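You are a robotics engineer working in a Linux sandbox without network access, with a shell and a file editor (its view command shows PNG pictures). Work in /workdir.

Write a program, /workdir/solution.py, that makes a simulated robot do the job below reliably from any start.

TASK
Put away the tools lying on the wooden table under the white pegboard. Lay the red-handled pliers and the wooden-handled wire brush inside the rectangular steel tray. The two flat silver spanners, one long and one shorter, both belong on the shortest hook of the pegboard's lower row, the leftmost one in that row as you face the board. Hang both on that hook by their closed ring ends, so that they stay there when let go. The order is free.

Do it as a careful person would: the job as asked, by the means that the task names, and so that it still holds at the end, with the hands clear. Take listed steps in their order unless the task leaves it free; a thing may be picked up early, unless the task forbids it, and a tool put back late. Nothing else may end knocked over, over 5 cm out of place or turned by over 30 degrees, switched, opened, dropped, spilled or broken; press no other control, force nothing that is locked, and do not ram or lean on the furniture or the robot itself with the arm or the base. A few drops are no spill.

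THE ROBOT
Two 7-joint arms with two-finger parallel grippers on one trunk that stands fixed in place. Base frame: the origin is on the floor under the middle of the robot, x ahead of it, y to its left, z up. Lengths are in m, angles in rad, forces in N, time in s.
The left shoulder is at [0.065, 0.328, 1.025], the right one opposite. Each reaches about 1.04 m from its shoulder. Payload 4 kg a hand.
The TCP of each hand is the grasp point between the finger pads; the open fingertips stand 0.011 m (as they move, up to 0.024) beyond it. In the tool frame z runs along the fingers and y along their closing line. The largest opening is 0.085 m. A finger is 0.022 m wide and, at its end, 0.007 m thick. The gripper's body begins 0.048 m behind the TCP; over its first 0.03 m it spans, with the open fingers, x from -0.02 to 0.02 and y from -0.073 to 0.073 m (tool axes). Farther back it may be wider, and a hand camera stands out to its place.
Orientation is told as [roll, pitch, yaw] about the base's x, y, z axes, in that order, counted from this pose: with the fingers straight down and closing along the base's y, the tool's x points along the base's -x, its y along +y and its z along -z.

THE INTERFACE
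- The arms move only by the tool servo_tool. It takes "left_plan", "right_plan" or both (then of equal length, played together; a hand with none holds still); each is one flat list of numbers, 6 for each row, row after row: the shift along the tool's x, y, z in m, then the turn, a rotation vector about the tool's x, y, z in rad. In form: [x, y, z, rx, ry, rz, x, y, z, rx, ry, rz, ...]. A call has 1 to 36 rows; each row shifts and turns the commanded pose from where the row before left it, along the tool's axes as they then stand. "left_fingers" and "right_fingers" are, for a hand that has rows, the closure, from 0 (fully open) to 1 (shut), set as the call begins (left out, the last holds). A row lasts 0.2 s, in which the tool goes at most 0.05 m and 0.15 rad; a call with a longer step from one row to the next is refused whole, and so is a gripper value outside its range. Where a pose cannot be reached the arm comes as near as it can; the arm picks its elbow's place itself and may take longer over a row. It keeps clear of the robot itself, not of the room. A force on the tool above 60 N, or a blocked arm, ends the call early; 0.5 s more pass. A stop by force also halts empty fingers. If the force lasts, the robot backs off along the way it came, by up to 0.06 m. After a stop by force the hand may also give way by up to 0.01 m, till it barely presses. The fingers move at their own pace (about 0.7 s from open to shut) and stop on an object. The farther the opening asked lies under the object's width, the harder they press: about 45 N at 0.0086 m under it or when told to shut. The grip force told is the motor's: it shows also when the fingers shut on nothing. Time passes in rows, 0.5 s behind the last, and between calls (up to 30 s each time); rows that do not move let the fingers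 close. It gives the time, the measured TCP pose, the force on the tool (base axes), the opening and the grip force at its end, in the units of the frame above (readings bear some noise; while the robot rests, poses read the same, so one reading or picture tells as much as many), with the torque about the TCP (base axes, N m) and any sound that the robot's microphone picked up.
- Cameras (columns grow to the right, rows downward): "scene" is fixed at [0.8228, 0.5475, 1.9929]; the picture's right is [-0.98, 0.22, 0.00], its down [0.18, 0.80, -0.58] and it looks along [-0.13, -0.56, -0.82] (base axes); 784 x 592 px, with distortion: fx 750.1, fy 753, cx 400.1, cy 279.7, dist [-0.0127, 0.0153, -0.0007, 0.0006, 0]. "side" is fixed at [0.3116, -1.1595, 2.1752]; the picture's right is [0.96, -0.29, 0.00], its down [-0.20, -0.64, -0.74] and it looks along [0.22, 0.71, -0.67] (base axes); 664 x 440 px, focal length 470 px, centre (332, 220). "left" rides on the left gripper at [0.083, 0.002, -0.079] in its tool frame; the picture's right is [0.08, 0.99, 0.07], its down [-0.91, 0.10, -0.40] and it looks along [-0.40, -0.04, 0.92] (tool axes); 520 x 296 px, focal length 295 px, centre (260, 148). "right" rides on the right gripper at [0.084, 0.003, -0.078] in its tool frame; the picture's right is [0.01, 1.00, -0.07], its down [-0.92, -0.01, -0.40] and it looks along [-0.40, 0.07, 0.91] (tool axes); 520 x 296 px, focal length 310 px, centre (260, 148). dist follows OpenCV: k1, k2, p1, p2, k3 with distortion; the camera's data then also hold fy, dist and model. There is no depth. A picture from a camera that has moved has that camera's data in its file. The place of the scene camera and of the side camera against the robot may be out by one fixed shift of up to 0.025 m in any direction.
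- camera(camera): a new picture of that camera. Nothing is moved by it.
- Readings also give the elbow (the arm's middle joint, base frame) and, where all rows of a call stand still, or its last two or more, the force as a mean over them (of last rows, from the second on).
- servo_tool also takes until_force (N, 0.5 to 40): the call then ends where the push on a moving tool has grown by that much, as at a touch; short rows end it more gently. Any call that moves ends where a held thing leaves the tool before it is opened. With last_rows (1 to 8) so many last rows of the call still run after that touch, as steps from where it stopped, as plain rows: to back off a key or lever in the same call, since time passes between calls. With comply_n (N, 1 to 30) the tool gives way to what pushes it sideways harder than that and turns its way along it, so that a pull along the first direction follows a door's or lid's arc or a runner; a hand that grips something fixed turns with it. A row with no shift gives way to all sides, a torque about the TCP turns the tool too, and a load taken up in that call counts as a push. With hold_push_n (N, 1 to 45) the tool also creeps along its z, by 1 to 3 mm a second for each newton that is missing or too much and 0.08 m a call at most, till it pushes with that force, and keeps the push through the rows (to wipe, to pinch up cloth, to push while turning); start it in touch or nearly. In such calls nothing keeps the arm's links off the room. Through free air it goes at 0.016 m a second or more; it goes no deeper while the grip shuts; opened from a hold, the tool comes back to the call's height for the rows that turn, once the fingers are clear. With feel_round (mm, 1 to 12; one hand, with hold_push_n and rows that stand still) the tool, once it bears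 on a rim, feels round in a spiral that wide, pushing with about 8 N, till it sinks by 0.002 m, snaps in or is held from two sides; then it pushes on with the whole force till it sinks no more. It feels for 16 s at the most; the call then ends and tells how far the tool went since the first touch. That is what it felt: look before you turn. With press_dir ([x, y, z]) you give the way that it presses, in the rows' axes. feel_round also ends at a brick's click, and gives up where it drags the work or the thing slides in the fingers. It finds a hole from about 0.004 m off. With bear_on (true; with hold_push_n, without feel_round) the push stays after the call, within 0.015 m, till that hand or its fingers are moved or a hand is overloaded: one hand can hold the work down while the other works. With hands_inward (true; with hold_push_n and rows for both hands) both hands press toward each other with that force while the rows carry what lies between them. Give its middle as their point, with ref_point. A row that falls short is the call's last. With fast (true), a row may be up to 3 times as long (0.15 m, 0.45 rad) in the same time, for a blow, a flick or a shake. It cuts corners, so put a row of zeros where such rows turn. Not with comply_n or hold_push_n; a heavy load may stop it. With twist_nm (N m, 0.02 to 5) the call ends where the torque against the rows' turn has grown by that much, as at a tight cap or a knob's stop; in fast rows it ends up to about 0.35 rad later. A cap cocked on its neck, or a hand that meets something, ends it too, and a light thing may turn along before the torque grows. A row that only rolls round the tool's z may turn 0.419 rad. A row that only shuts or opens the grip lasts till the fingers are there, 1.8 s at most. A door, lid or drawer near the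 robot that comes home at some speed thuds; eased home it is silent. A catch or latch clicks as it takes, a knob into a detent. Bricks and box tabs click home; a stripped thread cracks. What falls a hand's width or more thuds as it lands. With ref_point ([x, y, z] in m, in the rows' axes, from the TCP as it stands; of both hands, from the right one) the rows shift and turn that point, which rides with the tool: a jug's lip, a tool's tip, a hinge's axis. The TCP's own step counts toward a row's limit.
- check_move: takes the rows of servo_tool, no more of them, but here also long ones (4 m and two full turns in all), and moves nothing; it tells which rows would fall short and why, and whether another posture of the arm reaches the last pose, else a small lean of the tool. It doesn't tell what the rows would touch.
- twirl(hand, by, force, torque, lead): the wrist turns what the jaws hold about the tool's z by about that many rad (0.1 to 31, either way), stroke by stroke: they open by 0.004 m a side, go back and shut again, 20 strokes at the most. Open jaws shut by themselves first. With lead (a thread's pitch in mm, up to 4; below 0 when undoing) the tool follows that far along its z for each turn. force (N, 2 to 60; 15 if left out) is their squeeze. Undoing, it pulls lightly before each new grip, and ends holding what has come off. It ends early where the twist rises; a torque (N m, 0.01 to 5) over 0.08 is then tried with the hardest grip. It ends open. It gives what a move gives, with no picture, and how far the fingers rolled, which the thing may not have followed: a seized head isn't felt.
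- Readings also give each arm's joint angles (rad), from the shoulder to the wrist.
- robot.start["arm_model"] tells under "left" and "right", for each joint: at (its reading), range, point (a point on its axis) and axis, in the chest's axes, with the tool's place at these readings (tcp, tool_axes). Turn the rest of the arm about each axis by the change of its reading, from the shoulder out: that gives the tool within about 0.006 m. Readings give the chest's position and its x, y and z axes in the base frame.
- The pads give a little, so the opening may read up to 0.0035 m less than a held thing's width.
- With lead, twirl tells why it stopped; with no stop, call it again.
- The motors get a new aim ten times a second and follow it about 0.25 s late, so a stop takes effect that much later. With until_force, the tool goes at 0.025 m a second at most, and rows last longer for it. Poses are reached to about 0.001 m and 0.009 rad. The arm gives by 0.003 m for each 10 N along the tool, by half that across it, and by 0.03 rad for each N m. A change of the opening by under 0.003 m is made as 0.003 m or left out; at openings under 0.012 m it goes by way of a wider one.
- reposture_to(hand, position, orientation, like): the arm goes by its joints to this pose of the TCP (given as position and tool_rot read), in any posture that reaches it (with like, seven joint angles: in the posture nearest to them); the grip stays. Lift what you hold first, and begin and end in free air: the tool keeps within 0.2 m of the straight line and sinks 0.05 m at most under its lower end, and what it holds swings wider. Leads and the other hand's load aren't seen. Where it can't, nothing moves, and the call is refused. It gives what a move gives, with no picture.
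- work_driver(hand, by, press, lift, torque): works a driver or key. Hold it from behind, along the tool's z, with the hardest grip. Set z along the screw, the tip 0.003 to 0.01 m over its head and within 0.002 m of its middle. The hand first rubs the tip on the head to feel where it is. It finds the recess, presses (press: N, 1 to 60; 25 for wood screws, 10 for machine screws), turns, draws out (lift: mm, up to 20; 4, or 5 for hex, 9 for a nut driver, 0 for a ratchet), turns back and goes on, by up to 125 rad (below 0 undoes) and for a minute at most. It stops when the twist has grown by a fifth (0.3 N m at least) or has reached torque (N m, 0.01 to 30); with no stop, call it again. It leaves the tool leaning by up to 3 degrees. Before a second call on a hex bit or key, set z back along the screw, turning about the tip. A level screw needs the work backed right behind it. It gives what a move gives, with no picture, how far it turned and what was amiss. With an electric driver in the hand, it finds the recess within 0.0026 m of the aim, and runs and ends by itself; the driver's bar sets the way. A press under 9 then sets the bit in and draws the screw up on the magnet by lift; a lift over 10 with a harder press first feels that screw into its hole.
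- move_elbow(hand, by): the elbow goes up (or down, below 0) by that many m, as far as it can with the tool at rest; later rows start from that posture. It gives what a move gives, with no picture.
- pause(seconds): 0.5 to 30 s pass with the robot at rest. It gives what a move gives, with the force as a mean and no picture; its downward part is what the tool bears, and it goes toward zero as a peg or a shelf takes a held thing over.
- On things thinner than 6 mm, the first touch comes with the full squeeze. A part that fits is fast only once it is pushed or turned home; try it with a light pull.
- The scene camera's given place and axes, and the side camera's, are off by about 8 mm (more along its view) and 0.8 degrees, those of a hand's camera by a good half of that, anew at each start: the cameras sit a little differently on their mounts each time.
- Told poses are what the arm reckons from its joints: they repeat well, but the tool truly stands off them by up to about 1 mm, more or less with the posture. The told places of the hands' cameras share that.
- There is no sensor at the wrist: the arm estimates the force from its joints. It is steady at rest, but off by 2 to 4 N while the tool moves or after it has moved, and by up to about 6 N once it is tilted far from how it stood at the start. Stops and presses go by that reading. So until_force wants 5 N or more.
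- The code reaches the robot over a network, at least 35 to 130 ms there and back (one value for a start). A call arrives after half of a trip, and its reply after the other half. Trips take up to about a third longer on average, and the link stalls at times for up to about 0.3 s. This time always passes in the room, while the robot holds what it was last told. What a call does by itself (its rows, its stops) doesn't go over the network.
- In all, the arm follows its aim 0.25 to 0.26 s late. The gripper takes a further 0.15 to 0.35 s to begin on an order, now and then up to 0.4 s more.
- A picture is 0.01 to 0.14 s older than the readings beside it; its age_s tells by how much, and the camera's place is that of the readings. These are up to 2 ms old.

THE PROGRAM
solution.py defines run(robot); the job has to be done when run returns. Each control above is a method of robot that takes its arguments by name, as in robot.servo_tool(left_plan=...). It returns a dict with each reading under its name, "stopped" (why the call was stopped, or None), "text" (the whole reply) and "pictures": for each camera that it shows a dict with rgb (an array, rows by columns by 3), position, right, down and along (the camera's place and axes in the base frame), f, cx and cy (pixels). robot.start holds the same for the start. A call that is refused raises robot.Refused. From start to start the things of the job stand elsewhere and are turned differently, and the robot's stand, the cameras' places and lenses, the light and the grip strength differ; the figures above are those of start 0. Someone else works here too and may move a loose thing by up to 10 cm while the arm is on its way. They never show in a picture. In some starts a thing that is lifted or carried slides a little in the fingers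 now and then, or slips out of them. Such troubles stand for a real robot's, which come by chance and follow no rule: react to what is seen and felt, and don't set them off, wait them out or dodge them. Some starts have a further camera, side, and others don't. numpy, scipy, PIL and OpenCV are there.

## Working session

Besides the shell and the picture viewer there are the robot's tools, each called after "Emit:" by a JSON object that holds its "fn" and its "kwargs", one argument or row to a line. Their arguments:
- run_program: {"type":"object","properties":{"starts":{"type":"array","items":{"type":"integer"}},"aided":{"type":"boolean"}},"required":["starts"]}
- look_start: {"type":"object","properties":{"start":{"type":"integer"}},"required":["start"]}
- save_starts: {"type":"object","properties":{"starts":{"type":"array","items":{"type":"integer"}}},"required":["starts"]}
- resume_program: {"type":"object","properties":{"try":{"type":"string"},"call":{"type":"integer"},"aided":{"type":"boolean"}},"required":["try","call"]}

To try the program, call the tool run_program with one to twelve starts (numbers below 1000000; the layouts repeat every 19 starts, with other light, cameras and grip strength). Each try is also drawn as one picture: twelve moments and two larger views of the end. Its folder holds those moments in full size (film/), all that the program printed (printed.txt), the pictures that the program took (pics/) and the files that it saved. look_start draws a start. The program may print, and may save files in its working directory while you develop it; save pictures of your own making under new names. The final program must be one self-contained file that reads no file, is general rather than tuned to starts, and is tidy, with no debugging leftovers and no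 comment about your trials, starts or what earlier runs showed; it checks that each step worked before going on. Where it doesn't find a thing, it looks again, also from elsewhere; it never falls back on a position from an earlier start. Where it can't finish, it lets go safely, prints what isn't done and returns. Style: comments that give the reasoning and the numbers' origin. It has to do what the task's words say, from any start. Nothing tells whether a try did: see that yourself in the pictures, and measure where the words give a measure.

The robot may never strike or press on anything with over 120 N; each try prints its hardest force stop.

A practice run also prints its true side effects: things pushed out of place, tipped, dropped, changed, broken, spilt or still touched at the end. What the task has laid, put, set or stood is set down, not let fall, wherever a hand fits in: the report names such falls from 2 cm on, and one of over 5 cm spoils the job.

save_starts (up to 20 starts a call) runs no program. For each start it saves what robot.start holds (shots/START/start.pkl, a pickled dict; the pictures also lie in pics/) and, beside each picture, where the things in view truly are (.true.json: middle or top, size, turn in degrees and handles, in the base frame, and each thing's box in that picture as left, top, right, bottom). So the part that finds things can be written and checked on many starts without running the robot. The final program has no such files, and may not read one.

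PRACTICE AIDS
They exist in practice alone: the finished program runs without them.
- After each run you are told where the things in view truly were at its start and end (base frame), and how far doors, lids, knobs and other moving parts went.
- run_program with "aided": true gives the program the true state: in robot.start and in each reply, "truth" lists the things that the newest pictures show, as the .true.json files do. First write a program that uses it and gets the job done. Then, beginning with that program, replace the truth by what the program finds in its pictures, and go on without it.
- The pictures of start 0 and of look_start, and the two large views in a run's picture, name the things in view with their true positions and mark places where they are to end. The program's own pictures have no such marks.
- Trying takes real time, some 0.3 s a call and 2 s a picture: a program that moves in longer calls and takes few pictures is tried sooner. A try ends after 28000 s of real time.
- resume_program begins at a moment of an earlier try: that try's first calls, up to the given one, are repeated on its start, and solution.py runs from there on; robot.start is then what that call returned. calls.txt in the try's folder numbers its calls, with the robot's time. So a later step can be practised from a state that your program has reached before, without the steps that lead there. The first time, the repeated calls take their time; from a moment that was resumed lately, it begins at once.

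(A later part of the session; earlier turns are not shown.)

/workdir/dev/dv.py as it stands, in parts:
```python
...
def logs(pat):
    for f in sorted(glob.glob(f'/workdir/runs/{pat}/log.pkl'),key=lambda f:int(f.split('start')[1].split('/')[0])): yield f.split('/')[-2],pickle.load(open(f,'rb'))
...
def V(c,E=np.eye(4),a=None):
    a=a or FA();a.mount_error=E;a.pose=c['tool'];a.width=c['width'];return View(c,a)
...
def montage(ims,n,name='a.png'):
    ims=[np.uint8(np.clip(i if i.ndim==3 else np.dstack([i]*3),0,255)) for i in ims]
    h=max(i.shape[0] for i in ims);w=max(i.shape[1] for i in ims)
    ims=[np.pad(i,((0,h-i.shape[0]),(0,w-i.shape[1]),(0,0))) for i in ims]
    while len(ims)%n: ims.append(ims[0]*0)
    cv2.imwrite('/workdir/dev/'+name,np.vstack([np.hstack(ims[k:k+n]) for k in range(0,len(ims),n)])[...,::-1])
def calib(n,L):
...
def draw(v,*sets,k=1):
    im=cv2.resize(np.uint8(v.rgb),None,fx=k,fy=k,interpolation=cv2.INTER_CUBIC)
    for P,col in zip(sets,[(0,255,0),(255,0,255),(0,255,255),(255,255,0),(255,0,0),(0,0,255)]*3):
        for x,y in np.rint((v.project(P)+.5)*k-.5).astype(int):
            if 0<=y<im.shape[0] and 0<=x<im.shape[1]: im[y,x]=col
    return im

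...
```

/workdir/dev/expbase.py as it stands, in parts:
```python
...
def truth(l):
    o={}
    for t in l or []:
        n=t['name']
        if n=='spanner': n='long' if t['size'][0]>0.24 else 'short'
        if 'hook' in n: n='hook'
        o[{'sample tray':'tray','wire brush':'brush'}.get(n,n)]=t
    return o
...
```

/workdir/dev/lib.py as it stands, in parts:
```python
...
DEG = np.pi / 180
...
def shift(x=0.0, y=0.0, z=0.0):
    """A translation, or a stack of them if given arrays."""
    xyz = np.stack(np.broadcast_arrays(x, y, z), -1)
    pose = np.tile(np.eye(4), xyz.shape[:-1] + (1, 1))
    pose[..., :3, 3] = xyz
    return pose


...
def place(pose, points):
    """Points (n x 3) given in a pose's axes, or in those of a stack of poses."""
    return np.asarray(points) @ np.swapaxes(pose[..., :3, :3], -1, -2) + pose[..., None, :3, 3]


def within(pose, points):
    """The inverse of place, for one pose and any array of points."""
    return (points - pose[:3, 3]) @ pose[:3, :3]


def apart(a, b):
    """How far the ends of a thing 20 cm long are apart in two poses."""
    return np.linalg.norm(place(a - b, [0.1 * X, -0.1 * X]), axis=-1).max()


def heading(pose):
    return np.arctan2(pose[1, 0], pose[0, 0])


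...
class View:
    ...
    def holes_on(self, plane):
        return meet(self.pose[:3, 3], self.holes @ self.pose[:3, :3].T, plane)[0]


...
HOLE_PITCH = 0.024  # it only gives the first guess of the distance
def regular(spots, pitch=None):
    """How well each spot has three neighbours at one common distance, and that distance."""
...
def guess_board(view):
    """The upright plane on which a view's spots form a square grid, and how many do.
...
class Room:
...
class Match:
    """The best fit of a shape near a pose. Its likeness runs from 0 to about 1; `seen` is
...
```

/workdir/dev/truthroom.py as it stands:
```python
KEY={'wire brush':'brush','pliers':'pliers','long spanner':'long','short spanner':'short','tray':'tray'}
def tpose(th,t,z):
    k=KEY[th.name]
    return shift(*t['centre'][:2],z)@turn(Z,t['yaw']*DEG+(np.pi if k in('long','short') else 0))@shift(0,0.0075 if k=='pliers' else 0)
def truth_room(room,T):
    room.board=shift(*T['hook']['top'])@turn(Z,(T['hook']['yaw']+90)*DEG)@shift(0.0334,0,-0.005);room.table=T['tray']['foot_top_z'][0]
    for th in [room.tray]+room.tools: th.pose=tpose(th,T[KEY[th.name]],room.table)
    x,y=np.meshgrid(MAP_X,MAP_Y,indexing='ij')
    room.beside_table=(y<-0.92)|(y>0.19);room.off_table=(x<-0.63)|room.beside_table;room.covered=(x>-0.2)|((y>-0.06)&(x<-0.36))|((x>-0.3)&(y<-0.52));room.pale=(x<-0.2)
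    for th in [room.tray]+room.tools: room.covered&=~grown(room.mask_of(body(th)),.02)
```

View /workdir/start0/pics/000_scene.png

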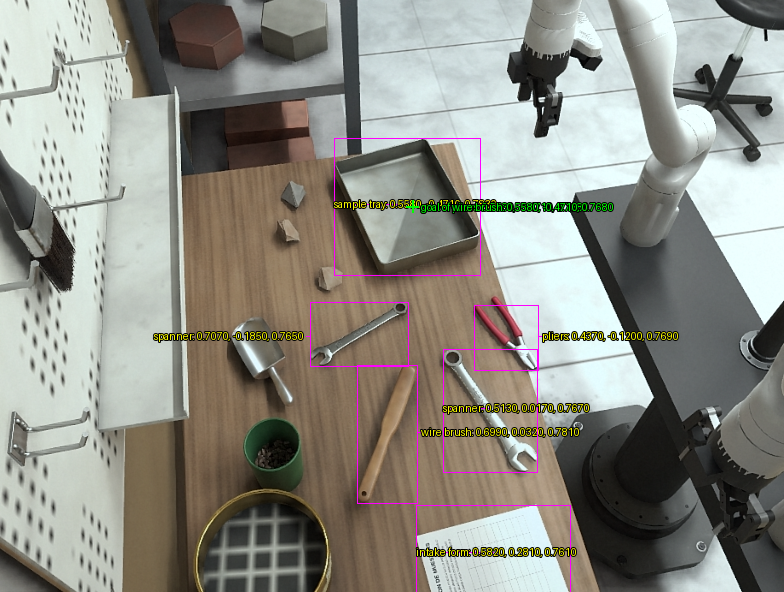

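View /workdir/start0/pics/000_side.png

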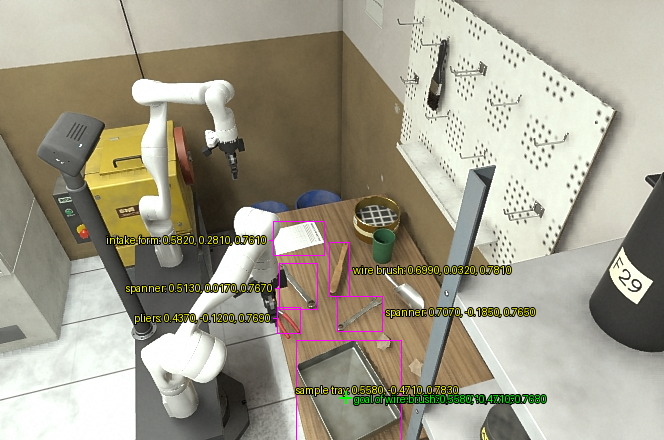

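```bash
cd /workdir/dev; ls ../runs | tail -6; for d in ../runs/02[1-4]*; do echo $d; head -3 $d/calls.txt | cut -c1-200; tail -2 $d/calls.txt | cut -c1-150; cat $d/printed.txt | cut -c1-200; done
cat > t20.py <<'E'
from dv import *
ims=[]
for n,L in [*logs('020_*'),*logs('014_*')]:
    o,vs=calib(n,L);room=Room();truth_room(room,L[0]['T']);out=[n]
    for v in vs:
        if v.tag=='ahead':
            v=V(v.c);s,P=guess_board(v)
            if s>60:
                S=v.holes_on(P);w,_=regular(S,HOLE_PITCH);S=S[w>.5];Q=within(room.board,place(P,np.c_[0*S[:,0],S]))
                out.append('%d dx%.0f da%.1f y%.2f..%.2f z%.2f..%.2f|'%(s,within(room.board,P[:3,3])[0]*1e3,(heading(P)-heading(room.board))/DEG,Q[:,1].min(),Q[:,1].max(),Q[:,2].min(),Q[:,2].max()))
            if n[-2:] in('40','11'): ims.append(v.rgb)
    print(*out)
    out=[]
    for v in vs:
        if v.tag.endswith(' over') and 'tray' in v.truth:
            P=tpose(room.tray,v.truth['tray'],room.table);m=Match([v],room.tray.shape,P,1);m2=[Match([v],room.tray.shape,P@shift(*d),1) for d in((.04,0),(0,.04),(-.04,0),(0,-.04))]
            out.append('%s %.2f s%.1f e%.0f (%s)'%(v.tag[:2],m.likeness,m.shares.sum(),apart(m.pose,P)*1e3,' '.join('%.2f'%k.likeness for k in m2)))
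            if n[-2:] in('40','11','42'): ims.append(draw(v,place(m.pose,room.tray.outline)))
    print('   ',*out)
montage(ims[:12],3)
E
python t20.py
```

```text
020_start51
020_start53
021_start41
022_start41
023_start41
024_start41
../runs/021_start41
1 5.9 s reposture_to
2 9.7 s servo_tool
3 13.4 s servo_tool
188 364.1 s servo_tool
189 369.2 s servo_tool
369.2 [-0.169, 0.161, -0.377, 1.515, -1.199, -0.295, 1.257] [0.123, 0.3469, 1.4409] [0.7366, 0.2983, 1.4114] [-0.0691, -0.154, 1.3841] t: 369.2
left_position: [0.7366, 0.2983, 1.4114]
left_tool_rot: [-1.492, 1.559, 1.723]
left_contact_force: [-0.6, 3.8, -4.6]
left_torque: [0.11, -1.08, -0.89]
left_width: 0.0224
left_finger_force: 31.1
left_joint angles: [-0.169, 0.161, -0.377, 1.515, -1.199, -0.295, 1.257]
left_elbow: [0.123, 0.346
../runs/022_start41
1 5.9 s reposture_to
2 9.7 s servo_tool
3 13.4 s servo_tool
191 372.6 s servo_tool
192 372.9 s camera
372.9 [0.147, 0.403, 0.086, 1.169, -1.611, -0.14, 1.592] [0.2251, 0.311, 1.412] [0.8466, 0.3059, 1.4111] [-0.0689, -0.154, 1.3838] taken
../runs/023_start41
1 5.9 s reposture_to
2 9.7 s servo_tool
3 13.4 s servo_tool
195 383.7 s servo_tool
196 384.0 s camera
384.0 [0.15, 1.742, 2.904, 0.759, -3.081, -0.084, 0.257] [0.4721, 0.285, 0.951] [0.9851, 0.3179, 1.3042] [-0.0689, -0.154, 1.3838] taken
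../runs/024_start41
1 5.9 s reposture_to
2 9.7 s servo_tool
3 13.4 s servo_tool
201 393.3 s servo_tool
202 394.7 s servo_tool
394.7 [0.154, 2.112, 3.077, 1.571, -2.815, 0.377, -0.115] [0.419, 0.2929, 0.8079] [0.8261, 0.3129, 1.2654] [-0.0691, -0.154, 1.3841] t: 394.7
left_position: [0.8261, 0.3129, 1.2654]
left_tool_rot: [-3.108, 0.915, 0.117]
left_contact_force: [-1.4, 7.7, 0.3]
left_torque: [0.71, -0.85, -1.09]
left_width: 0.0848
left_finger_force: 0.1
left_joint angles: [0.154, 2.112, 3.077, 1.571, -2.815, 0.377, -0.115]
left_elbow: [0.419, 0.2929, 0
020_start40 134 dx-12 da-0.0 y-0.81..-0.15 z-0.21..0.29| 143 dx-9 da-0.1 y-0.53..0.05 z-0.23..0.30|
    br 0.31 s1.3 e1 (0.13 0.07 0.26 0.22) pl 0.49 s1.5 e2 (0.28 0.09 0.22 0.21) lo 0.88 s0.6 e7 (0.01 0.54 0.04 0.89) sh 0.01 s0.0 e0 (0.01 0.01 0.01 0.01)
020_start41 197 dx-5 da-0.8 y-0.81..0.04 z-0.26..0.30| 105 dx-5 da-0.6 y-0.35..0.05 z-0.23..0.30|
    br 0.54 s1.3 e1 (0.21 0.26 0.13 0.11) pl 0.30 s1.1 e6 (0.03 0.20 0.14 0.20) sh 0.01 s0.0 e0 (0.01 0.01 0.01 0.01)
020_start42 167 dx-10 da-0.5 y-0.78..0.05 z-0.18..0.30|
    br 0.01 s0.0 e0 (0.01 0.01 0.01 0.01) br 0.01 s0.0 e0 (0.01 0.01 0.01 0.01) br 0.75 s1.6 e1 (0.58 0.33 0.28 0.26) pl 0.61 s1.3 e1 (0.42 0.15 0.18 0.35)
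020_start43 190 dx-9 da0.3 y-0.80..0.06 z-0.20..0.30|
    br 0.64 s1.8 e1 (0.47 0.07 0.23 0.26) pl 0.01 s0.0 e0 (0.01 0.01 0.01 0.01) pl 0.83 s1.6 e3 (0.51 0.45 0.24 0.21) sh 0.01 s0.0 e0 (0.01 0.01 0.01 0.01)
020_start47 175 dx-7 da-0.4 y-0.81..-0.08 z-0.25..0.31| 137 dx-6 da-0.4 y-0.61..0.05 z-0.22..0.30|
    br 0.36 s1.4 e5 (0.17 0.28 0.10 0.17) pl 0.46 s0.9 e4 (0.23 0.09 0.18 0.34)
020_start48 60 dx2 da-6.8 y-0.66..-0.31 z-0.16..0.31| 169 dx-12 da-0.2 y-0.78..0.05 z-0.20..0.30|
    br 0.01 s0.0 e0 (0.01 0.01 0.01 0.01) br 0.36 s1.3 e4 (0.26 0.30 0.17 0.05) pl 0.41 s1.5 e2 (0.39 0.19 0.05 0.25)
020_start51 187 dx-19 da-0.5 y-0.81..0.05 z-0.19..0.31| 98 dx-17 da-1.0 y-0.36..0.05 z-0.22..0.31|
    br 0.71 s1.1 e1 (0.63 0.43 0.33 0.06) pl 0.67 s0.8 e4 (0.50 0.30 0.52 0.25)
020_start53 63 dx4 da-4.5 y-0.68..-0.30 z-0.18..0.30| 157 dx-9 da0.1 y-0.67..0.06 z-0.17..0.31|
    br 0.66 s1.9 e1 (0.50 0.07 0.16 0.18) pl 0.56 s1.3 e3 (0.39 0.24 0.04 0.17)
014_start1 167 dx4 da0.4 y-0.81..0.05 z-0.22..0.31|
    br 0.01 s0.0 e0 (0.01 0.01 0.01 0.01) br 0.37 s1.2 e4 (0.31 0.11 0.37 0.02) pl 0.51 s0.9 e5 (0.48 0.06 0.48 0.03) lo 0.01 s0.0 e0 (0.01 0.01 0.01 0.01)
014_start11 98 dx-10 da0.5 y-0.34..0.06 z-0.20..0.30|
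    br 0.50 s1.1 e1 (0.35 0.27 0.50 0.05) pl 0.42 s1.3 e1 (0.24 0.22 0.37 0.13)
```

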